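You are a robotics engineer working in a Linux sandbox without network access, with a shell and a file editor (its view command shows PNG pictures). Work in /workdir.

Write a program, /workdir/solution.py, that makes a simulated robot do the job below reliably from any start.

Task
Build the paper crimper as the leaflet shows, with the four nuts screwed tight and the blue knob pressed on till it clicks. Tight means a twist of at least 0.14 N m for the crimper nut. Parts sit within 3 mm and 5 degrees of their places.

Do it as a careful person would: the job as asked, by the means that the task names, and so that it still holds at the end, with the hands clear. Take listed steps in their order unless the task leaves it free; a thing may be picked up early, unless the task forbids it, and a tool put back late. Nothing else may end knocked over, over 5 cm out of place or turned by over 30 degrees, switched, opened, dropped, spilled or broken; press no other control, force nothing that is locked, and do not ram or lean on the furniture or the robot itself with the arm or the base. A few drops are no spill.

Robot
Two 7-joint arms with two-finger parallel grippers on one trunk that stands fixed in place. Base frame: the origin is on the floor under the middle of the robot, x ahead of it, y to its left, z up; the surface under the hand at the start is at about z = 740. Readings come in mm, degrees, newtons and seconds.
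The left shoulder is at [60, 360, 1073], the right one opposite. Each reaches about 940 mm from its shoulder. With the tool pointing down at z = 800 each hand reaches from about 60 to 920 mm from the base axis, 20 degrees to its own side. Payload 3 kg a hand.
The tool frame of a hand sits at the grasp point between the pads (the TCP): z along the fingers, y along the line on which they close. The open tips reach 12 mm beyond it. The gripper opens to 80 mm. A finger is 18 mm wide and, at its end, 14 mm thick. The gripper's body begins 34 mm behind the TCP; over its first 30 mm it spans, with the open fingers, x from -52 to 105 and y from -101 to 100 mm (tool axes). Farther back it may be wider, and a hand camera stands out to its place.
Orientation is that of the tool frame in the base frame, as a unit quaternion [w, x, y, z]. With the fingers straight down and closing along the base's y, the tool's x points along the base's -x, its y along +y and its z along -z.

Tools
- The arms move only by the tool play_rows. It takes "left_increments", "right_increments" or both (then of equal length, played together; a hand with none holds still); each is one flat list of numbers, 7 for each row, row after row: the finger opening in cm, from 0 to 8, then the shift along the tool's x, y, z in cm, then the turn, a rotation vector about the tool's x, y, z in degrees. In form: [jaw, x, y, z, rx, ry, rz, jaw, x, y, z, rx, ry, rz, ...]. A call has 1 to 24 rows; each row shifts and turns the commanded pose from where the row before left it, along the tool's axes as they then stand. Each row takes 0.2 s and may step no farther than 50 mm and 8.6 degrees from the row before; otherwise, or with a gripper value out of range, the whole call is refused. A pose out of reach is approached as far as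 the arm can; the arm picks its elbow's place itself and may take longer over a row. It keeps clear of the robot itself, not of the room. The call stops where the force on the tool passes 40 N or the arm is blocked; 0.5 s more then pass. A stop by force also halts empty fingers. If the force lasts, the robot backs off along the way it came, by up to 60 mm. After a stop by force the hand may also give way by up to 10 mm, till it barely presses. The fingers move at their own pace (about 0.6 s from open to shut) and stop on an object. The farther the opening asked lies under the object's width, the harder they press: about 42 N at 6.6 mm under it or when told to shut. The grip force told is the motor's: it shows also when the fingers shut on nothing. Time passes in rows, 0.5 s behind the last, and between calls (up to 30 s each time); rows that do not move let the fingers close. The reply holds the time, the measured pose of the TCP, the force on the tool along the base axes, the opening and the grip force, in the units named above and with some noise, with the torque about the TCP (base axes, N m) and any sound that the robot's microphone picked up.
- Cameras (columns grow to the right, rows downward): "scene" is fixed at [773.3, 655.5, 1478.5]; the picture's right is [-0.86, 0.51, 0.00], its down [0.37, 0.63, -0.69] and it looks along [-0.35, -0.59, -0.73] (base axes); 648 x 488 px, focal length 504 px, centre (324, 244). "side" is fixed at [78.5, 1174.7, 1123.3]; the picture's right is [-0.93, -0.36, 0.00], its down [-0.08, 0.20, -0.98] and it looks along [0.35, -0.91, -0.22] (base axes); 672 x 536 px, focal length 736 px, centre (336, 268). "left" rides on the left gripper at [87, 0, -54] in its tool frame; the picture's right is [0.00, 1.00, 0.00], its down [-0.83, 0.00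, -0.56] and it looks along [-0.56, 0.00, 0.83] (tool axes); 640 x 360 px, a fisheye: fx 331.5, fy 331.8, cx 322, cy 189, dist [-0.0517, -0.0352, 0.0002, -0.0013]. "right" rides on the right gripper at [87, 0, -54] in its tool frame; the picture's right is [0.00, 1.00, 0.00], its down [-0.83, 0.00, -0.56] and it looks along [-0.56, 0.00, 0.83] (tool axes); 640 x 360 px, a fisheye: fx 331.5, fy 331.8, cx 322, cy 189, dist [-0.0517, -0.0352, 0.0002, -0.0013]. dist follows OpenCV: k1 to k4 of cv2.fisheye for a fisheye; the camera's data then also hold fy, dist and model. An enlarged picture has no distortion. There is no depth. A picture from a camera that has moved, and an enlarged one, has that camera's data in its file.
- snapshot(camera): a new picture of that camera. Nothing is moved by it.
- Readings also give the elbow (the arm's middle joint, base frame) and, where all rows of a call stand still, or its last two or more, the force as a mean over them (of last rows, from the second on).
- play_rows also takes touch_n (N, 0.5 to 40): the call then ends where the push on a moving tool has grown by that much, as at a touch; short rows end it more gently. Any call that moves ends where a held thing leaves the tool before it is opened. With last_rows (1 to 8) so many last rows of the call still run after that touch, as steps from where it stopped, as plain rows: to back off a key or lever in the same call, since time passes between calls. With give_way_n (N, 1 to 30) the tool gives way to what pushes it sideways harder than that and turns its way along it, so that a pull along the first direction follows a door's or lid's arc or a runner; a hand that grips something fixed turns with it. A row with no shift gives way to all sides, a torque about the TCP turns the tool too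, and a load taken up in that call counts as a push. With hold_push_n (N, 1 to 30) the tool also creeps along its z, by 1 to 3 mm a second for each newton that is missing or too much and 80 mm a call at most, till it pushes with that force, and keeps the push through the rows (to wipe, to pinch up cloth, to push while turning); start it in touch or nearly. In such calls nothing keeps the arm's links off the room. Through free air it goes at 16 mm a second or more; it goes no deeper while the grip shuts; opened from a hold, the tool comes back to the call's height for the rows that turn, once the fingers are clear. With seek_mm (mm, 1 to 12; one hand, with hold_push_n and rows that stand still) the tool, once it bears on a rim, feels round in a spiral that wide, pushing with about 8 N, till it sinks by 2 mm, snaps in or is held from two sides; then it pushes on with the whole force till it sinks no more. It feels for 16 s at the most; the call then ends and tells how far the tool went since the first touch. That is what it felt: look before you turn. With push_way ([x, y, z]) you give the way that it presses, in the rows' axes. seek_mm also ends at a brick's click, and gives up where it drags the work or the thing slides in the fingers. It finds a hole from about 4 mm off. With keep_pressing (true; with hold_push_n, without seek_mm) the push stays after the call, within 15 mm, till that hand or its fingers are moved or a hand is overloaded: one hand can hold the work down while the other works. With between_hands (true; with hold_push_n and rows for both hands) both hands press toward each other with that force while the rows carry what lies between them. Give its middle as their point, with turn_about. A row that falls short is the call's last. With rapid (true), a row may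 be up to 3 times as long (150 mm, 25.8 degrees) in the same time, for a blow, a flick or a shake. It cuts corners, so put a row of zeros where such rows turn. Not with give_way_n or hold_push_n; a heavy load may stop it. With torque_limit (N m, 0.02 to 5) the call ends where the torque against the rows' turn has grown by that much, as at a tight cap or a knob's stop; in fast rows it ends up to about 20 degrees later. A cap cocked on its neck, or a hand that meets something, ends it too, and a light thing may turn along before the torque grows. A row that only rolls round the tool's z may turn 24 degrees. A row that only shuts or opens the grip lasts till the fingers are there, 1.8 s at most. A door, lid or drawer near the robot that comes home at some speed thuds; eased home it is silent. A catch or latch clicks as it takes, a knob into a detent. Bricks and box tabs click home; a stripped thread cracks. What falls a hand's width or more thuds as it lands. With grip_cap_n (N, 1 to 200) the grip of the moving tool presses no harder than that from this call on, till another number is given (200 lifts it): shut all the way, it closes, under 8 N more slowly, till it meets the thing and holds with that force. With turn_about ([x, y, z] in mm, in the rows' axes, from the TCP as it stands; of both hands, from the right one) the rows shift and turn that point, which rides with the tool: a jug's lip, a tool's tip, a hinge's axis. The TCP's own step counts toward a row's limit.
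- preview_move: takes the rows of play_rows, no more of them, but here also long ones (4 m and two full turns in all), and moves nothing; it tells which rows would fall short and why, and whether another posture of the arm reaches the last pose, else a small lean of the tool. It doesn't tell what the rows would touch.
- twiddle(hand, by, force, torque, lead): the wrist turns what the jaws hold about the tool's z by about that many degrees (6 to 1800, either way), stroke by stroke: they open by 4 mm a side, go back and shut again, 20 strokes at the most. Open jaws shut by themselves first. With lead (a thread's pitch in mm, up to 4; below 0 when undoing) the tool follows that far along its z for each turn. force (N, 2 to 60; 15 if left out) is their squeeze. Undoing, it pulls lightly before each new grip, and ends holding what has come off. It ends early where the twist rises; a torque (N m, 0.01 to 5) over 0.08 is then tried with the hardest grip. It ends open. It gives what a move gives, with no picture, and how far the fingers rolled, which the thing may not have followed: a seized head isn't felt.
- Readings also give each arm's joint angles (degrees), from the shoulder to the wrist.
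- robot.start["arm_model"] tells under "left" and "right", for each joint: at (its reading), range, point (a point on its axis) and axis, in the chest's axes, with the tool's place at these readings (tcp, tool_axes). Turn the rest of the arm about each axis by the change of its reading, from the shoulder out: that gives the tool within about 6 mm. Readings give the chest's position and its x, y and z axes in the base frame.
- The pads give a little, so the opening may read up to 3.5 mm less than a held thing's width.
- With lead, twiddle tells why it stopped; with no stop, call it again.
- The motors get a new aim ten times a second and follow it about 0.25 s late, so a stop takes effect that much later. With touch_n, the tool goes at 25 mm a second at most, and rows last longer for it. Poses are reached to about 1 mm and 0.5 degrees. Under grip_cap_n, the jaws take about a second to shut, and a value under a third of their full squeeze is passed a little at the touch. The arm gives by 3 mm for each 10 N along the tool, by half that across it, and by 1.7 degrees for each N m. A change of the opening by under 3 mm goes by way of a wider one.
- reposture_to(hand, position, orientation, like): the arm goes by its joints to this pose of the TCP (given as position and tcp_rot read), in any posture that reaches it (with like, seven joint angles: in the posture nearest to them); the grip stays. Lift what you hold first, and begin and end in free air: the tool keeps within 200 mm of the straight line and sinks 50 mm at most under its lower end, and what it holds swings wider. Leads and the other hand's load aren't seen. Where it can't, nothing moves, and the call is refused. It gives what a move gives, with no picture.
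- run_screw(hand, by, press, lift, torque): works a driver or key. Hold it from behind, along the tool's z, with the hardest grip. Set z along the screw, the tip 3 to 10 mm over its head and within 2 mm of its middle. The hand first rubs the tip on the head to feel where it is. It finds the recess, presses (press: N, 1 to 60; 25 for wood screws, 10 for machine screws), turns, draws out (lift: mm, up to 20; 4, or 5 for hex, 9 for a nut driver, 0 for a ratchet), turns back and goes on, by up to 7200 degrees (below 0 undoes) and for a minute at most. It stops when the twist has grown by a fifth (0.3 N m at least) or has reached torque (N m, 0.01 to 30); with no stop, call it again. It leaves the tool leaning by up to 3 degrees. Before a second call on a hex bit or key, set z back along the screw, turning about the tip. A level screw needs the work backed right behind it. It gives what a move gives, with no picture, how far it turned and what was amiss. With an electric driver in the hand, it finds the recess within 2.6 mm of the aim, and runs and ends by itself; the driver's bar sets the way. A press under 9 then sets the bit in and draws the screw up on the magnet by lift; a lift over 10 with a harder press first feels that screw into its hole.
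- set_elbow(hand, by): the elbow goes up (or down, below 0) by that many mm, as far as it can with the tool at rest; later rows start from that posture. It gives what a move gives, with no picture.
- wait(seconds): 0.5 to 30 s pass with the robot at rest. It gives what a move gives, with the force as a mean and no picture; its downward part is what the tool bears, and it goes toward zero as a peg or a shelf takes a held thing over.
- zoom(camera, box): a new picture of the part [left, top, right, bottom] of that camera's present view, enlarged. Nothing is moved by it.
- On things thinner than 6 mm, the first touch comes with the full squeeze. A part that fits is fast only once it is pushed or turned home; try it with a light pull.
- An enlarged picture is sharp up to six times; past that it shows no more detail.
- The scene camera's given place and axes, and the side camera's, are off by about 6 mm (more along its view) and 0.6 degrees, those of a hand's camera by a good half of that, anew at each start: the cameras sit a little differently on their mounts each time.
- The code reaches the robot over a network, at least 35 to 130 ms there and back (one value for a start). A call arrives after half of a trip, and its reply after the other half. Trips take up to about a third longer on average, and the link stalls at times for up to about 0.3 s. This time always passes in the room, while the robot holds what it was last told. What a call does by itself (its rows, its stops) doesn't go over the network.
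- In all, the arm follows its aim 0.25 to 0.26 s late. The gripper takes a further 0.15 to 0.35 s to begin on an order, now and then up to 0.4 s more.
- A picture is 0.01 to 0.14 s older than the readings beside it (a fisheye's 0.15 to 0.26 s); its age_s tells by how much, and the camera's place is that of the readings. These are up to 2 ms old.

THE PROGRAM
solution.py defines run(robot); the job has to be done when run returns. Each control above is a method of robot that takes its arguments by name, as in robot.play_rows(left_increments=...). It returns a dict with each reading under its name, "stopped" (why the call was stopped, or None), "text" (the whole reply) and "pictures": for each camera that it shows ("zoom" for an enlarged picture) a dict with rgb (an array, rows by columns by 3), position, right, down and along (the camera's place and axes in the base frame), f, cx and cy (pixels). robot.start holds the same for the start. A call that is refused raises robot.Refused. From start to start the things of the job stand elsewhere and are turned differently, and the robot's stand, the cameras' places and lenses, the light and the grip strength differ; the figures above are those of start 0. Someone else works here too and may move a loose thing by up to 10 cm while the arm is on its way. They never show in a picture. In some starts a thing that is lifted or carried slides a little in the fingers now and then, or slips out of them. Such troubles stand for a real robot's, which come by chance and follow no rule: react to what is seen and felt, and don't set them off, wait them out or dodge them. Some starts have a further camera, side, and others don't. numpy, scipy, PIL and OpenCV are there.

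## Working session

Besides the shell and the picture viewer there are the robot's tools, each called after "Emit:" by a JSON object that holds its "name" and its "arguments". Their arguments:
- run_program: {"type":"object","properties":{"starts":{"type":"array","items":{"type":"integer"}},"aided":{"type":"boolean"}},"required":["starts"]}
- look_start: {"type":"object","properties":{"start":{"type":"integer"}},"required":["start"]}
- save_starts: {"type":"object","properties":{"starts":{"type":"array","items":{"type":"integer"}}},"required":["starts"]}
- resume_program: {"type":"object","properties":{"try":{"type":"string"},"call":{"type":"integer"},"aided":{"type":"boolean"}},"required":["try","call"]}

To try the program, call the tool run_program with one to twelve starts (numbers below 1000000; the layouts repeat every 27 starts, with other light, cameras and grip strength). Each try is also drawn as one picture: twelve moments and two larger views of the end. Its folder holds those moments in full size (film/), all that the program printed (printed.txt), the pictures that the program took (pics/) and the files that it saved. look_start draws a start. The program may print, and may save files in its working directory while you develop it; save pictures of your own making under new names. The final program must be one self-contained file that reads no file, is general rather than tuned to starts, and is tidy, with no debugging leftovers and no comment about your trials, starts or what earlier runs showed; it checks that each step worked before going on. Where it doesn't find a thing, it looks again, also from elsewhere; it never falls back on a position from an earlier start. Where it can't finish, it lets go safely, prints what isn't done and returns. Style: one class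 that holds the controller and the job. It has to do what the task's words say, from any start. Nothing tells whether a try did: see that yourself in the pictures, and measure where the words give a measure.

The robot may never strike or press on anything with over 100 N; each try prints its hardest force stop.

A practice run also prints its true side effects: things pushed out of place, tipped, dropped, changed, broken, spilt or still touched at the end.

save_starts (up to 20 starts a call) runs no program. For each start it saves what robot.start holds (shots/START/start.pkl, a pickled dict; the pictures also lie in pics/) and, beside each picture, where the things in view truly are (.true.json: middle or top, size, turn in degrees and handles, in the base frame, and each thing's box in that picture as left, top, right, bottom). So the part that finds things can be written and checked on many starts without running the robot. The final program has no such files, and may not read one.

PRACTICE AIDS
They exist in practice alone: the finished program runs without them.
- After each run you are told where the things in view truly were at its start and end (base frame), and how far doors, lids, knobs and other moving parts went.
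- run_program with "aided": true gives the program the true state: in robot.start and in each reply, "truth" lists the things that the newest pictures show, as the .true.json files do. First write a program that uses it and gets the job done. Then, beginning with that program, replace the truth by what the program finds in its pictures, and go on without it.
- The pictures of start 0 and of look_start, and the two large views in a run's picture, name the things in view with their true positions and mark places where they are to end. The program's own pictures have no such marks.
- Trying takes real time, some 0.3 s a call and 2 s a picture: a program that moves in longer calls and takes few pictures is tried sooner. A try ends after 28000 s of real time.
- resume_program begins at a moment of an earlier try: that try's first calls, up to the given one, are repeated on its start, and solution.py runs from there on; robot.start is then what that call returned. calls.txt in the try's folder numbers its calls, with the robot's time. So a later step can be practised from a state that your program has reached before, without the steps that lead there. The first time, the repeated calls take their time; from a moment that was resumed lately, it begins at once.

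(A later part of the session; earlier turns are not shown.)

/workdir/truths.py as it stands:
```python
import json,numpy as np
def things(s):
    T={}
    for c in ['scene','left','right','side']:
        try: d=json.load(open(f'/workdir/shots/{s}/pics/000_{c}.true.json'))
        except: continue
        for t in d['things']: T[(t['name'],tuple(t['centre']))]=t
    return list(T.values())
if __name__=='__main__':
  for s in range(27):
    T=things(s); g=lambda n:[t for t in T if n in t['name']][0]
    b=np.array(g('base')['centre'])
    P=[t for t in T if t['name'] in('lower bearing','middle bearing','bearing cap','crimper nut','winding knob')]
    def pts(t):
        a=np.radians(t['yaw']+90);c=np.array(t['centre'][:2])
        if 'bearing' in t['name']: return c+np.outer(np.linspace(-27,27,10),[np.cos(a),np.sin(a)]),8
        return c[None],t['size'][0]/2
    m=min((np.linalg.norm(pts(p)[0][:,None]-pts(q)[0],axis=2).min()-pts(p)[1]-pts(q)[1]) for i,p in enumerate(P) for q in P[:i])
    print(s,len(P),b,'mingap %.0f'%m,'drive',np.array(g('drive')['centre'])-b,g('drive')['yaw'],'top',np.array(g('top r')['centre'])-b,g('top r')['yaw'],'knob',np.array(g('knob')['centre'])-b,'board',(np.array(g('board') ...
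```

```bash
cd /workdir; cat src/50_motion.py src/60_looking.py
```

```text
class CrimperBuilder:
    """The robot's controls, what is known of the table, and the job. A setback raises RuntimeError."""

    def __init__(self, robot):
        self.robot, self.state, self.arms = robot, robot.start, robot.start["arm_model"]
        self.opening = {hand: 80.0 for hand in HANDS}
        self.mount = {hand: MOUNT for hand in HANDS}
        self.level, self.board_colour = {}, {}
        self.base = self.board = self.leaflet = self.held = None
        self.sightings, self.dead_ends, self.snags, self.tries = [], [], [], []
        self.surveys, self.survey_due, self.clicked = 0, False, False
        self.steps = make_seats()
        self.seats = [seat for step in self.steps for seat in step]

    # ------------------------------------------------------------ what stands where

    def crimper(self):
        """The boxes of the posts and of the parts that are mounted."""
        things = [box(self.base, (x - 3, y - 3, 0), (x + 3, y + 3, POST_TOP)) for x, y in POSTS]
        for seat in self.seats:
            if seat.filled:
                things += list(moved(self.base @ seat.frame, part_boxes(seat.kind)))
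        return things

    def fixed_things(self):
        """The boxes of all that a hand must never run into."""
        if self.base is None:
            return []
        ground = [box(self.board, (-163, -373, -20), (163, 373, 0)),
                  box(self.board, (-900, -900, -30), (900, 900, -BOARD_THICKNESS)),
                  box(self.board, (-900, WALL_Y - 100, 0), (900, WALL_Y, 900)),
                  box(self.base, (-48, -82, 0), (48, 82, PLATE_TOP))]
        fixtures = [box(self.board, (x - dx, y - dy, 0), (x + dx, y + dy, top)) for x, y, dx, dy, top in FIXTURES]
        return ground + fixtures + self.crimper() + list(moved(self.leaflet, LEAFLET_BODY))

    def missing_kinds(self):
        return {seat.kind for seat in self.seats if not seat.filled}

    def sightings_beside(self, boxes):
        """The sightings of parts that are still needed, except for those at these boxes."""
        return [sighting for sighting in self.sightings if sighting.kind in self.missing_kinds()
                and clearance([box(sighting.frame, (0, 0, -20), (0, 0, 10))], boxes) > 13]

    def loose_things(self, but=()):
        """Rough boxes round the parts that were sighted, except for those at the given boxes."""
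        return self.snags + [box(one.frame, (*np.negative(FOOTPRINT[one.kind]), -22), (*FOOTPRINT[one.kind], 12))
                             for one in self.sightings_beside(but) if one.score > 0.7]

    def off_board(self, points):
        """How far points lie outside the board; below 0 where they are on it."""
        return (abs(apply(inv(self.board), points)[..., :2]) - (160, 370)).max(-1)

    # ------------------------------------------------------------ moving

    def tool(self, hand):
        rotation = Rotation.from_quat(np.roll(self.state[hand + "_tcp_rot"], -1)).as_matrix()
        return pose(rotation, self.state[hand + "_position"])

    def joints(self, hand):
        return np.array(self.state[hand + "_joint angles"])

    def gap(self, hand):
        return self.state[hand + "_finger_gap"]

    def load(self, hand):
        """The boxes of what a hand holds, in its own frame."""
        if self.held is None or self.held.hand != hand:
            return []
        return list(moved(self.held.part, part_boxes(self.held.kind)))

    def rows(self, hand, stops, step, step_angle=8.4):
        """The rows that take a hand from where it is through these poses."""
        path = [self.tool(hand)]
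        for stop in stops:
            path += line(path[-1], stop, step, step_angle)
        steps = [inv(last) @ tool for last, tool in zip(path, path[1:])]
        return [[self.opening[hand] / 10, *step[:3, 3] / 10, *rotation_vector(step)] for step in steps]

    def play(self, hand, stops, step=49.0, rest=0, **options):
        """Moves a hand through some poses and rests for some rows; tells whether it got through."""
        rows = self.rows(hand, stops, step) + rest * [[self.opening[hand] / 10] + 6 * [0.0]]
        for first in range(0, len(rows), 24):
            increments = {hand + "_increments": np.ravel(rows[first:first + 24]).tolist()}
            self.state = self.robot.play_rows(**increments, **options)
            sounds = self.state["text"].partition("heard")[2]
            self.clicked |= "snap" in sounds or "click" in sounds
            if self.state["stopped"]:
                return False
        return True

    def move(self, hand, goal, **options):
        return self.play(hand, [goal], **options)

    def feel(self, hand, goal, force=TOUCH):
        """Moves slowly toward a pose until the hand touches something; tells whether it got there."""
        return self.move(hand, goal, step=4, touch_n=force)

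    def shifted(self, hand, offset):
        return shift(*offset) @ self.tool(hand)

    def set_fingers(self, hand, opening):
        self.opening[hand] = min(opening, 80)
        self.play(hand, [], rest=3)

    def steady(self, hand):
        """Waits till a hand has come to rest."""
        for _ in range(4):
            before = self.tool(hand)
            self.play(hand, [], rest=1)
            if norm(self.tool(hand)[:3, 3] - before[:3, 3]) < 0.4:
                return

    def wall(self):
        return WALL_Y + (20 if self.board is None else self.board[1, 3])

    def elbow_room(self, hand, postures):
        """How far an elbow stays from where the arm would touch the wall."""
        return arm_poses(self.arms[hand], postures)[1][:, 3, 1] - self.wall() - 130

    def posture(self, hand, tool):
        """The easiest joint angles for a tool pose, and how awkward they are."""
        ahead, roll = -SIDE[hand] * azimuth(hand, tool[:3, 3]), SIDE[hand] * wrist_of(hand, tool)[2] - 45
        guesses = [(ahead - swivel, 10, swivel, 125, 0, 55, roll) for swivel in (0, 15, -15, 30, -30)]
        postures, costs = solve_arm(self.arms[hand], tool, guesses)
        costs += 15 / np.maximum(self.elbow_room(hand, postures), 1e-3)
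        return postures[costs.argmin()], costs.min()

    def reaches(self, hand, *stops):
        """Whether an arm gets with ease through some poses, and to the height above them where it is most cramped."""
        stops = raised(stops[0], 870), *stops
        postures, costs = zip(*(self.posture(hand, stop) for stop in stops))
        if max(costs) > AWKWARD:
            return False
        self.park(OTHER[hand])
        way = arm_poses(self.arms[hand], np.linspace(self.joints(hand), postures[0], 10)[1:-1])[0]
        rows = self.rows(hand, [*way, *stops], 400, 90)
        return "fall short" not in self.robot.preview_move(**{hand + "_increments": np.ravel(rows).tolist()})["text"]

    def route(self, hand, goal):
        """The poses and postures of a way from above a hand to above a goal, over the loose parts and clear of all."""
        arm = self.arms[hand]
        shape = hand_boxes(max(self.opening[hand], self.gap(hand))) + self.load(hand)
        if clearance(column(goal, shape), self.fixed_things()) < 0:
            raise RuntimeError(f"there is no room for the {hand} hand")
        things = self.fixed_things() + [box(np.eye(4), (0, -900, 0), (1200, 900, TABLE_Z + 42))]
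        for height, bow in CROSSINGS:
            start, end = raised(self.tool(hand), height), raised(goal, height)
            first, (last, cost) = solve_arm(arm, start, [self.joints(hand)])[0][0], self.posture(hand, end)
            postures = sweep(arm, first, last, bow)
            tools = [start, *arm_poses(arm, postures)[0][1:-1], end]
            checks = [start] + [tool for pair in zip(tools, tools[1:]) for tool in line(*pair, 22)]
            if (cost < 5 * AWKWARD and self.elbow_room(hand, postures[1:]).min() > 5
                    and all(clearance(moved(tool, shape), things) > 18 for tool in checks)):
                return tools, postures
        raise RuntimeError(f"there is no clear way for the {hand} hand")

    def go(self, hand, goal):
        """Takes a hand to a pose in short legs, for the elbow wanders sideways and has to be brought back."""
        tools, postures = self.route(hand, goal)
        for first in range(0, len(tools), 9):
            posture = postures[first:first + 9][-1]
            if not self.play(hand, tools[first:first + 9]):
                raise RuntimeError(f"the {hand} hand was stopped on its way: {self.state['stopped']}")
            if abs(self.joints(hand) - posture).max() > 15:
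                with suppress(self.robot.Refused):
                    self.state = self.robot.reposture_to(
                        hand=hand, position=self.state[hand + "_position"], orientation=self.state[hand + "_tcp_rot"],
                        like=posture.tolist())
        if tools[-1][2, 3] > goal[2, 3]:
            self.move(hand, goal)
        miss = inv(self.tool(hand)) @ goal
        if norm(miss[:3, 3]) > 12 or norm(rotation_vector(miss)) > 4:
            raise RuntimeError(f"the {hand} hand did not get where it was sent")

    def park(self, hand):
        parking = tool_pose((400, 480, 1020) if hand == "left" else (450, max(-480, self.wall() + 200), 1020))
        if norm(parking[:3, 3] - self.tool(hand)[:3, 3]) > 30:
            self.go(hand, parking)

    def travel(self, hand, goal):
        """Takes a hand to a pose and brings it to rest there, with the other hand out of the way."""
        self.park(OTHER[hand])
        self.go(hand, goal)
        self.steady(hand)

    # ------------------------------------------------------------ looking

    def picture(self, hand, points=None):
        """A picture from a hand's camera, enlarged to the region that holds these points."""
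        if points is not None:
            lens = self.robot.start["pictures"][hand]
            pixels = to_pixels(lens, apply(inv(self.tool(hand) @ self.mount[hand]), points))
            size, side = np.array(lens["rgb"].shape[1::-1]), max(np.ptp(pixels, axis=0).max(), 60)
            if side <= size.min():
                corner = np.clip((pixels.min(0) + pixels.max(0) - side) / 2, 0, size - side)
                return self.robot.zoom(camera=hand, box=[int(v) for v in (*corner, *corner + side)])["pictures"]["zoom"]
        return self.robot.snapshot(camera=hand)["pictures"][hand]

    def view_of(self, hand, picture, grain=1.0, shading=1.0):
        tool = pose((camera_of(picture) @ inv(MOUNT))[:3, :3], self.tool(hand)[:3, 3])
        view = make_view(picture, tool, self.mount[hand], grain, shading)
        view.hand = hand
        return without(view, moved(tool, finger_boxes(self.gap(hand))))

    def close_views(self, hand, kind, points):
        """A coarse and a fine view of a thing that lies among these points."""
        picture = self.picture(hand, points)
        detail = picture["f"] / norm(np.mean(points, 0) - picture["position"])
        return [self.view_of(hand, picture, max(1, detail / wanted), SHADING[kind])
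                for wanted in (2.3 if kind == NUT else 1.5, 4)]

    def measure(self, hand, kind, guess, spread, axes=np.eye(4), hidden=()):
        """Fits a thing near a guess from where the hand stands, first coarsely and then finely."""
        margin = (2 * max(spread[:3]) + 3) * np.r_[np.eye(3), -np.eye(3)]
        points = (apply(guess, MODELS[kind].edges[0])[:, None] + margin).reshape(-1, 3)
        coarse, fine = (without(view, hidden) for view in self.close_views(hand, kind, points))
        found = fit(kind, [coarse], guess, spread, axes)
        found.frame, found.view = fit(kind, [fine], found.frame, spread, axes, search=False).frame, fine
        return found

    def look_at(self, hand, point, twist):
        """Takes a hand to where it looks down on a point of the crimper."""
        point = apply(self.base, point)
        self.travel(hand, facing(point, 200, azimuth(hand, point) + twist))

    def sees_base(self, hand):
        """Tells whether the base shows well from where a hand stands, and if so notes its pose."""
        guess, fits = level_pose(self.base, self.level[hand]), []
        for spread in (2, 7):
            fits.append(self.measure(hand, BASE, guess, (spread, spread, 0.2, 0.05, 0.05, spread / 2),
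                                     hidden=moved(self.tool(hand), self.load(hand))))
            if fits[-1].score > 0.42:
                break
        found = max(fits, key=lambda option: option.score)
        seen = found.score > 0.31 and found.met > 25
        if seen:
            self.base = level_pose(found.frame, self.level[hand])
        return seen

    def measure_base(self, hand):
        """Measures where the base stands now, for it slides easily. If need be the hand goes to look and comes back."""
        if self.sees_base(hand):
            return
        start = self.tool(hand)
        for twist in (0, 50):
            self.look_at(hand, (0, 0, POST_TOP), twist)
            if self.sees_base(hand):
                self.travel(hand, start)
                return
        self.survey_due = True
        raise RuntimeError("the base is not where it was")

    def measure_held(self):
        """Measures how the part sits in the fingers, where it may have slid down."""
        held, tool = self.held, self.tool(self.held.hand)
        self.check_grip()
        found = self.measure(held.hand, held.kind, tool @ held.part, (2, 0.3, 1, 0.4, 2.5, 0.4), tool)
        if found.score < 0.65:
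            slid = max((self.measure(held.hand, held.kind, shift(*-drop * upward(tool)) @ tool @ held.part,
                                     (4, 0.3, 1.5, 0.4, 6, 0.4), tool) for drop in (0, 3.5, 7)),
                       key=lambda option: option.score)
            found = slid if slid.score > found.score + 0.06 else found
        if found.score < 0.3:
            raise RuntimeError(f"the {held.kind} has turned in the fingers")
        held.part = inv(found.view.tool) @ found.frame

    def height_in(self, hand, seat):
        """How far a part is seen short of its seat. If no look shows it, the seat counts as empty again."""
        spread = (*0.7 + 3 * abs(seat.way), 1, 10 if seat.kind == KNOB else 1, 1)
        for twist in (None, 0, 50, -50):
            if twist is not None:
                self.look_at(hand, seat.frame[:3, 3], twist)
            self.measure_base(hand)
            for height in np.arange(2, min(seat.engaged, 30) + 8, 8):
                guess = self.base @ shift(*-height * seat.way) @ seat.frame
                found = self.measure(hand, seat.kind, guess, spread, self.base)
                miss = (seat.frame - inv(self.base) @ found.frame)[:3, 3]
                if found.score > SEEN[seat.kind] and miss @ seat.way > -4 and norm(np.cross(miss, seat.way)) < 4:
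                    return miss @ seat.way
        seat.filled = False
        raise RuntimeError(f"the {seat.kind} is not seen in its place")

    def calibrate(self, hand):
        """Finds out how a camera sits on its hand by looking at the base from all round."""
        middle, fits = apply(self.base, (0, 0, POST_TOP)), []
        ahead = azimuth(hand, middle)
        for distance, twist, swing, aside in CALIBRATION_STOPS:
            stop = facing(middle, distance, ahead + twist, apply(turn(z=ahead), swing), 27) @ shift(y=aside)
            if self.reaches(hand, stop):
                self.travel(hand, stop)
                fits.append(self.measure(hand, BASE, self.base, (6, 6, 5, 0.5, 0.5, 2)))
        fits = [found for found in fits if found.score > 0.5]
        if len(fits) < 4:
            raise RuntimeError(f"the {hand} camera has too few good views of the base")
        self.mount[hand], base = calibrated(fits, self.base)
        correction = shift(*(base - self.base)[:3, 3])
        self.base, self.board, self.leaflet = base, correction @ self.board, correction @ self.leaflet
        self.level[hand] = base[2, 3]

    # ------------------------------------------------------------ finding

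    def survey(self):
        """Looks over the whole table, each time from other places, and notes where everything is."""
        dx, dy = SURVEY_SHIFTS[self.surveys % len(SURVEY_SHIFTS)]
        self.surveys, views = self.surveys + 1, []
        for hand, x, y in SURVEY_STOPS:
            self.opening[hand] = 80
            distance, swing = (440, 0) if x > 500 else (400, 25)
            self.travel(hand, facing((x + dx, y + dy, TABLE_Z + 10), distance, swing=(0, swing, 0)))
            views.append(self.view_of(hand, self.picture(hand)))
        level = np.mean(list(self.level.values()) or TABLE_Z + BOARD_THICKNESS)
        self.base = base_in(views, level, self.base if any(seat.filled for seat in self.seats) else None)
        self.board = fit(BOARD, views, self.base, (12, 12, 0.1, 0.01, 0.01, 2)).frame
        behind = self.board @ shift(165, 0, -BOARD_THICKNESS)
        self.leaflet = fit(LEAFLET, views, behind, (1, 40, 0.1, 0.01, 0.3, 1.5)).frame
        self.sightings, self.survey_due = [], False
        for view in views:
            self.note(view)

    def note(self, view):
        """Spots parts in a view. They replace earlier sightings where it sees well, and are returned."""
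        features, steepness = from_above(without(view, self.crimper() + list(moved(self.leaflet, LEAFLET_FACE))))
        wood = (self.off_board(MAP) < -10) & (abs(apply(inv(self.board), MAP)[..., 1]) > 125) & (steepness > 0.5)
        if wood.sum() > 300:
            self.board_colour[view.hand] = np.median(features[wood], 0)
        if view.hand not in self.board_colour:
            return []
        masks = colour_masks(features, self.board_colour[view.hand])
        fresh = [sighting for kind in self.missing_kinds() for sighting in spot(kind, masks[kind] * (steepness > 0.6))]
        well_seen = cv2.erode(np.float32(steepness), np.ones((35, 35))) > 0.8
        self.sightings = fresh + [old for old in self.sightings if not well_seen[map_cell(old.frame)]]
        return fresh

    def expect(self, kind, frame):
        """Notes where a part has just been left, so that it is looked for there first."""
        self.sightings.append(SimpleNamespace(kind=kind, frame=shift(*frame[:2, 3], MAP[0, 0, 2]), score=1.1))

    def misses_at(self, sighting):
        """How often a close look near a sighting has led to nothing."""
        return sum(kind == sighting.kind and apart(frame, sighting.frame) < 25 for kind, frame in self.dead_ends)

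    def promise(self, sighting):
        """How likely a sighting is to be a part: less so far off the board, or where it may be print on the leaflet."""
        far_off = max(0, self.off_board(sighting.frame[:3, 3]) - 40)
        toward_robot = sighting.frame[0, 3] < self.board[0, 3] - 200
        behind, aside = (inv(self.leaflet) @ sighting.frame)[:2, 3]
        doubt = far_off / (50 if toward_robot else 250) + np.clip((behind + 10) / 100, 0, 0.5) * (abs(aside) < 230)
        return sighting.score - doubt - 0.3 * self.misses_at(sighting)

    def viewpoints(self, point, span, skip):
        """A hand and two poses side by side from which it sees a place; the best ones may be skipped."""
        options, things, crimper = [], self.fixed_things(), self.crimper()
        for hand, twist, (ahead, swing) in product(HANDS, (0, 45, -45, 90, -90), VIEW_ANGLES):
            tool = facing(point, 205 + span / 2, twist, turn(z=twist)[:3, 1] * swing, ahead)
            pair = sorted((tool @ shift(y=aside) for aside in (45, -45)), key=lambda stop: apart(stop, self.tool(hand)))
            sight = [box(shift(*place), (-12, -12, -6), (12, 12, 6))
                     for stop in pair for place in np.linspace(point, (stop @ MOUNT)[:3, 3], 12)[1:]]
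            cost = (strain(hand, np.array(pair)).max() + abs(point[1] - SHOULDER[1] * SIDE[hand]) / 500
                    + abs(twist) / 200 + (ahead + swing) / 100 + (clearance(sight, crimper) < 0))
            options.append((cost, hand, pair))
        for _, hand, pair in sorted(options, key=lambda option: option[0])[2 * skip:]:
            if all(clearance(moved(stop, HAND_BODY), things) > 20 for stop in pair) and self.reaches(hand, *pair):
                return hand, pair
        return None, []

    def inspect(self, sighting):
        """The pose of the part at a sighting, from two close looks, or None if there is none."""
        kind, patch, eye, views = sighting.kind, sighting.frame, None, []
        span = max(HALF[kind]) + 18 + 20 * (kind in ROLLERS)
        hand, stops = self.viewpoints(patch[:3, 3], span, self.misses_at(sighting))
        for stop in stops:
            self.opening[hand] = 80
            self.travel(hand, stop)
            near = [fresh for fresh in self.note(self.view_of(hand, self.picture(hand)))
                    if fresh.kind == kind and apart(fresh.frame, sighting.frame) < 30]
            if near:
                patch, eye = max(near, key=lambda fresh: fresh.score).frame, apply(self.tool(hand), MOUNT[:3, 3])
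            views.append(self.close_views(hand, kind, apply(patch, span * np.r_[np.eye(3), -np.eye(3)]))[0])
        if eye is None:
            return None
        sunk = np.clip(self.off_board(patch[:3, 3]) / 30 + 0.5, 0, 1)
        on_plate = all(abs((inv(self.base) @ patch)[:2, 3]) < (48, 82))
        ground = self.board[2, 3] - sunk * BOARD_THICKNESS + on_plate * PLATE_TOP
        return lying_pose(kind, views, patch, unit(patch[:3, 3] - eye), ground)

    def look_round_crimper(self):
        """Spots parts close to the crimper, which hides them from a survey."""
        for x, y in ((50, 30), (50, -30), (-50, 0)):
            hand, stops = self.viewpoints(apply(self.base, (x, y, PLATE_TOP)), 120, self.surveys % 3)
            for stop in stops:
                self.opening[hand] = 80
                self.travel(hand, stop)
                self.note(self.view_of(hand, self.picture(hand)))

    def find(self, kind):
        """The pose of a loose part of this kind."""
        for least, search in ((0.55, self.survey), (0.5, self.look_round_crimper), (0.4, self.survey),
                              (0.35, self.look_round_crimper), (0.25, self.survey)):
            for _ in range(5):
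                best = max((one for one in self.sightings if one.kind == kind), key=self.promise, default=None)
                if best is None or self.promise(best) < least:
                    break
                frame = self.inspect(best)
                if frame is not None:
                    return frame
                self.dead_ends.append((kind, best.frame))
            search()
        self.dead_ends = []
        raise RuntimeError(f"no {kind} was found")
```

```bash
cd /workdir; cat src/20_geom.py; cat fk.sh; cat sub.py
```

```text
# ---------------------------------------------------------------- poses and boxes

def pose(rotation=None, position=(0, 0, 0)):
    matrix = np.eye(4)
    if rotation is not None:
        matrix[:3, :3] = rotation
    matrix[:3, 3] = position
    return matrix


def shift(x=0.0, y=0.0, z=0.0):
    return pose(None, (x, y, z))


def turn(x=0.0, y=0.0, z=0.0):
    """The pose that turns by this rotation vector."""
    return pose(cv2.Rodrigues(np.radians([float(x), float(y), float(z)]))[0])


def rotation_vector(matrix):
    return Rotation.from_matrix(matrix[..., :3, :3]).as_rotvec(degrees=True)


def apply(matrix, points):
    return np.asarray(points, float) @ matrix[:3, :3].T + matrix[:3, 3]


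def unit(vector):
    return vector / np.maximum(norm(vector, axis=-1, keepdims=True), 1e-9)


def lean_of(axes):
    """The angle between directions and straight up."""
    return np.degrees(np.arccos(np.clip(axes[..., 2], -1, 1)))


def apart(first, second):
    """The level distance between two poses."""
    return norm(first[:2, 3] - second[:2, 3])


def raised(matrix, height):
    return shift(z=max(0, height - matrix[2, 3])) @ matrix


def heading(matrix):
    return np.degrees(np.arctan2(matrix[1, 0], matrix[0, 0]))


def level_pose(matrix, height):
    return shift(*matrix[:2, 3], height) @ turn(z=heading(matrix))


X, Y, Z = np.eye(3)
SHOULDER = np.array([60.0, 360.0, 1073.0])
BENDING = [0, 1, 3, 4, 5, 6]
DOWN = pose(np.diag([-1.0, 1.0, -1.0]))
MOUNT = pose(np.array([[0, -0.8270, -0.5622], [1, 0, 0], [0, -0.5622, 0.8270]]), (87, 0, -54.3))


def tool_pose(position, twist=0.0, swing=(0, 0, 0)):
    """A tool that points down, is twisted about the vertical and then swung aside."""
    return shift(*position) @ turn(*swing) @ turn(z=twist) @ DOWN


def upward(tool):
    """The steepest way up along the pads of a tool."""
    return unit(Z - tool[:3, 1] * tool[2, 1])


def azimuth(hand, position):
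    """The direction in which a place lies from a shoulder."""
    away = position - SHOULDER * (1, SIDE[hand], 1)
    return np.degrees(np.arctan2(away[..., 1], away[..., 0]))


def wrist_of(hand, tools):
    """Roughly where the wrist is at tool poses, counted from the shoulder, and how far it is bent and wound."""
    along = tools[..., :3, 2]
    flange = tools[..., :3, 3] - 207 * along - SHOULDER * (1, SIDE[hand], 1)
    forearm = unit(unit(flange) - 0.8 * Z)
    hinge = np.cross(forearm, along) + 0.3 * unit(np.cross(Z, flange))
    roll = np.degrees(np.arctan2((hinge * tools[..., :3, 0]).sum(-1), (hinge * tools[..., :3, 1]).sum(-1)))
    bend = np.degrees(np.arccos(np.clip((forearm * along).sum(-1), -1, 1)))
    return flange - 88 * unit(np.cross(along, hinge)), bend, (45 * SIDE[hand] - roll + 180) % 360 - 180


def strain(hand, tools):
    """A quick guess of how awkward tool poses are for an arm: about 0 where they are easy, over 1 where too hard."""
    wrist, bend, winding = wrist_of(hand, tools)
    stretch, cramp = (norm(wrist, axis=-1) - 420) / 300, (420 - norm(wrist[..., :2], axis=-1)) / 220
    return np.max([stretch, cramp, (58 - bend) / 45, abs(winding) / 155], axis=0) ** 4


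def arm_poses(arm, postures):
    """The tool poses of an arm at some postures, with a point on each joint's axis and that axis."""
    frames, lines = shift(z=SHOULDER[2]), []
    for point, axis, angles in zip(arm["point"], arm["axis"], np.subtract(postures, arm["at"]).T):
        link = np.tile(np.eye(4), (len(angles), 1, 1))
        link[:, :3, :3] = Rotation.from_rotvec(np.outer(angles, axis), degrees=True).as_matrix()
        link[:, :3, 3] = point - link[:, :3, :3] @ point
        frames = frames @ link
        lines.append((frames @ np.r_[point, 1], frames @ np.r_[axis, 0]))
    points, axes = np.transpose(lines, (1, 2, 0, 3))[..., :3]
    return frames @ pose(np.transpose(arm["tool_axes"]), arm["tcp"]), points, axes


def solve_arm(arm, tool, postures):
    """Bends postures till they give a tool pose, each with its own swivel of the elbow; tells how awkward they are."""
    postures, (low, high) = np.array(postures, float), np.transpose(arm["range"])
    for _ in range(25):
        tools, points, axes = arm_poses(arm, postures)
        miss = np.c_[(tool[:3, 3] - tools[:, :3, 3]) / 300, np.radians(rotation_vector(tool @ inv(tools)))]
        rates = np.dstack([np.cross(axes, tools[:, None, :3, 3] - points) / 300, axes])[:, BENDING].transpose(0, 2, 1)
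        change = np.degrees(np.linalg.pinv(rates, 0.01) @ miss[..., None])[..., 0]
        postures[:, BENDING] += change / np.maximum(1, abs(change).max(1, keepdims=True) / 20)
        if abs(change).max() < 0.01:
            break
    room = np.minimum(postures - low, high - postures).min(1)
    agility = np.linalg.svd(rates, compute_uv=False)[:, -1]
    awkwardness = (0.12 / agility) ** 2 + 5 / np.maximum(room, 1e-3) + abs(postures[:, 2]) / 150
    return postures, np.where((norm(miss, axis=1) < 0.002) & (postures[:, 5] > 0), awkwardness, np.inf)


def line(start, end, step, step_angle=8.4):
    """Poses in even steps along a straight line."""
    way, rotation = (end - start)[:3, 3], rotation_vector(inv(start) @ end)
    count = int(np.ceil(max(norm(way) / step, norm(rotation) / step_angle) - 1e-6))
    return [shift(*way * part) @ start @ turn(*rotation * part) for part in np.linspace(0, 1, count + 1)[1:]]


def sweep(arm, first, last, bow):
    """Postures a row apart from one to another; on the way the upper arm leans back by so many degrees."""
    parts = np.linspace(0, 1, 300)
    postures = first + np.outer(parts, last - first)
    postures[:, 1] -= bow * np.sin(np.pi * parts)
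    tools = arm_poses(arm, postures)[0]
    steps = inv(tools[:-1]) @ tools[1:]
    lengths = np.maximum(norm(steps[:, :3, 3], axis=1) / 42, norm(rotation_vector(steps), axis=1) / 7.5)
    rows = np.r_[0, np.cumsum(lengths)]
    return postures[np.searchsorted(rows, np.linspace(0, rows[-1], int(rows[-1]) + 2))]


def facing(point, distance, twist=0.0, swing=(0, 0, 0), ahead=34.0):
    """The tool pose whose camera sees a point from that far, so many degrees ahead of the tool's axis."""
    sight = MOUNT[:3, 3] + distance * np.array([-np.sin(np.radians(ahead)), 0, np.cos(np.radians(ahead))])
    return tool_pose(point, twist, swing) @ shift(*-sight)


def box(frame, low, high):
    """A box as a 4 x 4 array: its pose, with the half sizes in the last row."""
    low, high = np.array(low, float), np.array(high, float)
    result = frame @ shift(*(low + high) / 2)
    result[3, :3] = np.abs(high - low) / 2
    return result


def moved(frame, boxes):
    result = np.array(boxes).reshape(-1, 4, 4)
    result[:, :3] = frame[:3, :3] @ result[:, :3]
    result[:, :3, 3] += frame[:3, 3]
    return result


def column(frame, boxes):
    """Boxes at a pose and on their way straight down to it."""
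    return np.concatenate([moved(shift(z=height) @ frame, boxes) for height in range(0, 120, 20)])


def corners(boxes):
    signs = np.array(list(product((-1, 1), repeat=3)))
    return np.array([(signs * b[3, :3]) @ b[:3, :3].T + b[:3, 3] for b in boxes])


def clearance(first, second):
    """The least gap between two sets of boxes, by separating axes; below 0 where they overlap."""
    first, second = np.asarray(first), np.asarray(second)
    if not len(first) or not len(second):
        return np.inf
    spans = [np.einsum("nij,nj->ni", np.abs(b[:, :3, :3]), b[:, 3, :3]) for b in (first, second)]
    offsets = first[:, None, :3, 3] - second[None, :, :3, 3]
    rough = (np.abs(offsets) - spans[0][:, None] - spans[1][None]).max(2)
    i, j = np.nonzero(rough < 25)
    if not len(i):
        return rough.min()
    a, b = first[i, :3, :3].transpose(0, 2, 1), second[j, :3, :3].transpose(0, 2, 1)
    axes = unit(np.concatenate([a, b, np.cross(a[:, :, None], b[:, None]).reshape(-1, 9, 3)], 1))
    gaps = np.abs(axes @ offsets[i, j, :, None])[..., 0]
    for frames, halves in ((a, first[i, 3, :3]), (b, second[j, 3, :3])):
        gaps -= (np.abs(axes @ frames.transpose(0, 2, 1)) * halves[:, None]).sum(2)
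    gaps[norm(axes, axis=2) < 0.5] = -np.inf
    return min(gaps.max(1).min(), 25)


HAND_BODY = [box(np.eye(4), (-21, -102, -60), (21, 102, -34)),
             box(np.eye(4), (-31, -104, -125), (31, 102, -60)),
             box(np.eye(4), (-53, -17, -85), (-28, 17, -44)),
             box(MOUNT, (-13, -14, -28), (13, 14, 0)),
             box(np.eye(4), (30, -6, -100), (80, 6, -68)),
             box(np.eye(4), (-44, -92, -150), (44, 92, -108)),
             box(np.eye(4), (-46, -46, -270), (46, 46, -108))]

# The leaflet's frame lies on the table under the middle of its lower edge. Parts may lie before its face's foot.
LEAFLET_SLOPE = turn(y=-65)
LEAFLET_FACE = [box(LEAFLET_SLOPE, (65, -220, -2), (300, 220, 0))]
LEAFLET_BODY = [box(LEAFLET_SLOPE, (0, -214, -20), (296, 214, 4)), box(np.eye(4), (80, -214, 0), (196, 214, 170))]


def finger_boxes(gap):
    return [box(np.eye(4), (-width, side * gap / 2, back), (width, side * (gap / 2 + thickness), front))
            for side in (1, -1) for width, thickness, back, front in
            ((9, 15, -9, 12), (10, 20, -14, -5), (10.5, 25, -34, -14))]


def hand_boxes(gap):
    return HAND_BODY + finger_boxes(gap)


def part_boxes(kind):
    half = np.array(HALF[kind], float)
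    boxes = [box(np.eye(4), -half, half)]
    if kind in ROLLERS:
        boxes.append(box(np.eye(4), (-5, -5, SHAFT_ENDS[kind][0]), (5, 5, SHAFT_ENDS[kind][1])))
    return boxes


def lowest_point(kind, frame):
    """The height of the lowest point of a part in this pose."""
    up, half = frame[2, :3], HALF[kind]
    if kind in BEARINGS:
        return frame[2, 3] - np.abs(up) @ half
    return frame[2, 3] + min(z * up[2] - radius * norm(up[:2]) for radius, z in ROUND_OUTLINE[kind])
export OPENBLAS_NUM_THREADS=1; cd /workdir
(python fake.py 0 1 2 3 4 5 6 7 8 9 10 11 12 13 2>&1 | grep -v "^The paper" > /tmp/fa.txt &  python fake.py 14 15 16 17 18 19 20 21 22 23 24 25 26 2>&1 | grep -v "^The paper" > /tmp/fb.txt; wait); cat /tmp/fa.txt /tmp/fb.txt
def sub(p,*pairs):
    s=open(p).read()
    for a,b in zip(pairs[::2],pairs[1::2]):
        assert s.count(a)==1,(p,a,s.count(a)); s=s.replace(a,b)
    open(p,'w').write(s)
```

```bash
cd /workdir; cat t_drag.py; cat fake.py | head -150; ls runs | tail -30
```

```text
from fake import *
import fake
fake._LOG=open('/dev/null','w')
for n,p,tilt in ((22,(37,29),180),(6,(37,10),0),(12,(31,-15),180),(25,(-31,-33),56),(26,(-23,-10),56)):
    d=Fake(fake._Proxy(Robot(n))); d.n=n; d.spots=0; d.survey(); d.level={h:749 for h in HANDS}
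    for s in d.seats[:-2]:
        s.filled=s.done=True
        if s.kind==NUT: s.frame[2,3]=TIGHT_NUT_Z
    f=d.board@shift(*p,0)@turn(x=tilt); f=shift(z=763-lowest_point(NUT,f))@f
    D=d.drags(NUT,f); print(n,p,len(D))
    for c,h,t,pull in D[:5]: print('   ',round(c,2),h,tool_coordinates(h,t),pull,round(strain(h,t),2),round(d.posture(h,t)[1],2),round(d.posture(h,raised(t,870))[1],2))
"""Offline dry run of planning and control flow: ideal arms, true poses."""
import sys,os,glob,time,pickle
os.makedirs('/tmp/fake',exist_ok=True); os.chdir('/tmp/fake'); sys.path.insert(0,'/workdir')
from truths import things
exec(''.join(open(f).read() for f in sorted(glob.glob('/workdir/src/[1-8]*.py'))))
KEEP=False; PROBE=False; SKIP_TIGHTEN=0; MAX_SETBACKS=8; MAX_T=1e9
exec(open('/workdir/dev.py').read())
KIND={'crimper nut':NUT,'winding knob':KNOB,**{k:k for k in BEARINGS+ROLLERS}}
os.chdir('/workdir'); from armsim import step as ik_step, Arm; os.chdir('/tmp/fake')
class Robot:
    class Refused(Exception): pass
    def __init__(s,n):
        s.start=pickle.load(open(f'/workdir/shots/{n}/start.pkl','rb')); s.s=dict(s.start); s.s['text']=''
        s.arm={h:Arm(s.start['arm_model'][h],np.array(s.start['chest position'])) for h in HANDS}
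        s.q={h:np.array(s.start[h+'_joint angles']) for h in HANDS}
        s.wall=[t for t in things(n) if 'base' in t['name']][0]['centre'][1]-618; s.worst=(999,0); s.short=0; s.rep=0; s.dev=0; s.left=0; s.width=0; s.q4=0
        for h in HANDS: s.put(h,s.q[h])
    def put(s,h,q):
        s.q[h]=q; p,R,P,A=s.arm[h].fk(q); s.s=dict(s.s)
        s.s[h+'_position']=list(p); s.s[h+'_tcp_rot']=list(np.roll(Rotation.from_matrix(R).as_quat(),1)); s.s[h+'_joint angles']=list(q); s.s[h+'_elbow']=list(P[3])
        if h=='right': s.worst=min(s.worst,(round(P[3][1]-s.wall-130),round(s.s['t'])))
        else: s.left=max(s.left,round(P[3][1]))
    def run(s,h,rows,real):
        q=s.q[h]; p,R,_,_=s.arm[h].fk(q); T=pose(R,p); short=[]
        for i,r in enumerate(np.reshape(rows,(-1,7))):
            if real and (norm(r[1:4])>5 or norm(r[4:])>8.6): raise s.Refused(str(r))
            n=int(max(1,np.ceil(norm(r[1:4])/5),np.ceil(norm(r[4:])/8.6)))
            for j in range(1,n+1):
                U=T@shift(*r[1:4]*10*j/n)@turn(*r[4:]*j/n); q,e=ik_step(s.arm[h],q,U[:3,3],U[:3,:3])
                if real: s.put(h,q)
            T=U
            if e>0.002: short.append(i+1)
        return short,q
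    def play_rows(s,**k):
        for h in HANDS:
            if h+'_increments' in k:
                rows=np.reshape(k[h+'_increments'],(-1,7)); assert 1<=len(rows)<=24
                short,q=s.run(h,rows,True); s.s=dict(s.s); s.short+=bool(short)
                s.s[h+'_finger_gap']=max(rows[-1][0]*10,s.width if rows[-1][0]==0 else 0)
                s.s['t']+=0.5+len(rows)*0.2; s.s[h+'_wrist_torque']=[0,0,0.3]
                s.s['text']='heard: snap' if k.get('touch_n',0)>10 else f'short {h} {short} {q}' if short else f'ELBOW {h} {q} {np.array(s.s[h+"_position"])}' if abs(q[2])>45 else ''
        return s.s
    def preview_move(s,**k):
        (key,rows),=k.items(); assert len(rows)<=24*7
        short,q=s.run(key[:-11],rows,False)
        return dict(s.s,text=f'fall short {short} of {len(rows)//7} {q}' if short else 'ok')
    def reposture_to(s,hand,position,orientation,like):
        R=Rotation.from_quat(np.roll(orientation,-1)).as_matrix(); a=s.arm[hand]
        q,e=ik_step(a,np.clip(like,*a.lim.T),np.array(position),R)
        if e>0.001: raise s.Refused('no posture')
        dev=round(norm(a.fk((q+s.q[hand])/2)[0]-position)); s.dev=max(s.dev,dev); s.rep+=1; tx=f'DEV {dev} {hand} {np.array(position)} {s.q[hand]} {q}' if dev>8 else ''
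        s.put(hand,q); s.s['t']+=1.8; s.s['text']=tx; return s.s
    def twiddle(s,hand,**k):
        q=s.q[hand].copy(); q[6]=np.random.choice([-205,115,0]); s.put(hand,q)
        return dict(s.s,text='rose to the torque')
def truth_frame(t):
    k=KIND[t['name']]; c=np.array(t['centre'])
    if k in BEARINGS: return shift(*c)@turn(z=t['yaw']+90)@turn(x=t['tilt'])
    if k in ROLLERS: return shift(*c+(0,13*(k==DRIVE),0))@turn(x=-90)
    return shift(*c)@turn(z=t['yaw'])@turn(x=t['tilt'])
class Fake(Dev):
    def survey(s):
        s.log('survey')
        if s.base is not None: return
        T=things(s.n); g=lambda n:[t for t in T if n in t['name']][0]
        s.base=shift(*g('base')['centre'][:2],749); s.board=s.base.copy(); s.leaflet=shift(s.base[0,3]+168,g('leaflet')['centre'][1],740)
        s.parts=[SimpleNamespace(kind=KIND[t['name']],frame=truth_frame(t)) for t in T if t['name'] in KIND]
        s.sightings=[SimpleNamespace(kind=p.kind,frame=shift(*p.frame[:2,3],762)@turn(z=heading(p.frame) if p.kind not in ROLLERS else 90),score=.9) for p in s.parts]
    def calibrate(s,hand):
        s.level[hand]=749; middle=apply(s.base,(0,0,POST_TOP)); ahead = azimuth(hand, middle)
        for distance, twist, swing, aside in CALIBRATION_STOPS:
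            stop = facing(middle, distance, ahead + twist, apply(turn(z=ahead), swing), 27) @ shift(y=aside)
            if s.reaches(hand,stop): s.travel(hand,stop)
            else: s.log('cal stop unreachable',hand,distance,twist)
    def measure(s,hand,kind,guess,spread,axes=np.eye(4),hidden=()):
        return SimpleNamespace(frame=guess.copy(),score=.8,met=60,view=SimpleNamespace(tool=s.tool(hand)))
    def inspect(s,x):
        kind=x.kind; span = max(HALF[kind]) + 18 + 20 * (kind in ROLLERS)
        hand,stops=s.viewpoints(x.frame[:3,3],span,s.misses_at(x))
        if hand is None: s.log('NO VIEWPOINT'); return None
        for st in stops: s.travel(hand,st)
        s.cur=min((p for p in s.parts if p.kind==kind),key=lambda p:apart(p.frame,x.frame))
        s.log(' inspect',kind,s.cur.frame[:3,3],'lean',round(lean_of(s.cur.frame[:3,2])),hand)
        return s.cur.frame.copy()
    def height_in(s,hand,seat): super().height_in(hand,seat); return 0.3
    def pick(s,hold): s.robot.r.width=hold.width; super().pick(hold)
    def let_go(s): s.cur.frame=s.tool(s.held.hand)@s.held.part; super().let_go()
    def put_down(s,frame):
        super().put_down(frame); f=frame; s.spots+=1
        s.cur.frame=f
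        if s.cur.kind not in ROLLERS and lean_of(f[:3,2])<25: s.cur.frame=shift(*f[:2,3],749+HALF[s.cur.kind][2])@turn(z=heading(f))
for n in map(int,sys.argv[1:] if __name__=="__main__" else []):
    _LOG=open(f'/tmp/fake/log{n}.txt','w')
    d=Fake(_Proxy(Robot(n))); d.n=n; d.spots=0; t0=time.time()
    try: d.build()
    except KeyboardInterrupt: pass
    print(n,'setbacks',getattr(d,'setbacks',0),'done',sum(x.done for x in d.seats),'spots',d.spots,'t',round(d.robot.t),'calls',d.robot.n,'cpu',round(time.time()-t0),'wall',d.robot.r.worst,'left',d.robot.r.left,'short',d.robot.r.short,'rep',d.robot.r.rep,'dev',d.robot.r.dev,flush=True)
021_start126
021_start129
021_start132
022_start116
022_start126
023_start126
024_start0
024_start1
024_start10
024_start11
024_start116
024_start2
024_start3
024_start4
024_start5
024_start6
024_start7
024_start9
025_start116
025_start126
025_start21
025_start27
025_start30
025_start32
025_start33
025_start34
025_start37
025_start39
025_start41
025_start42
```

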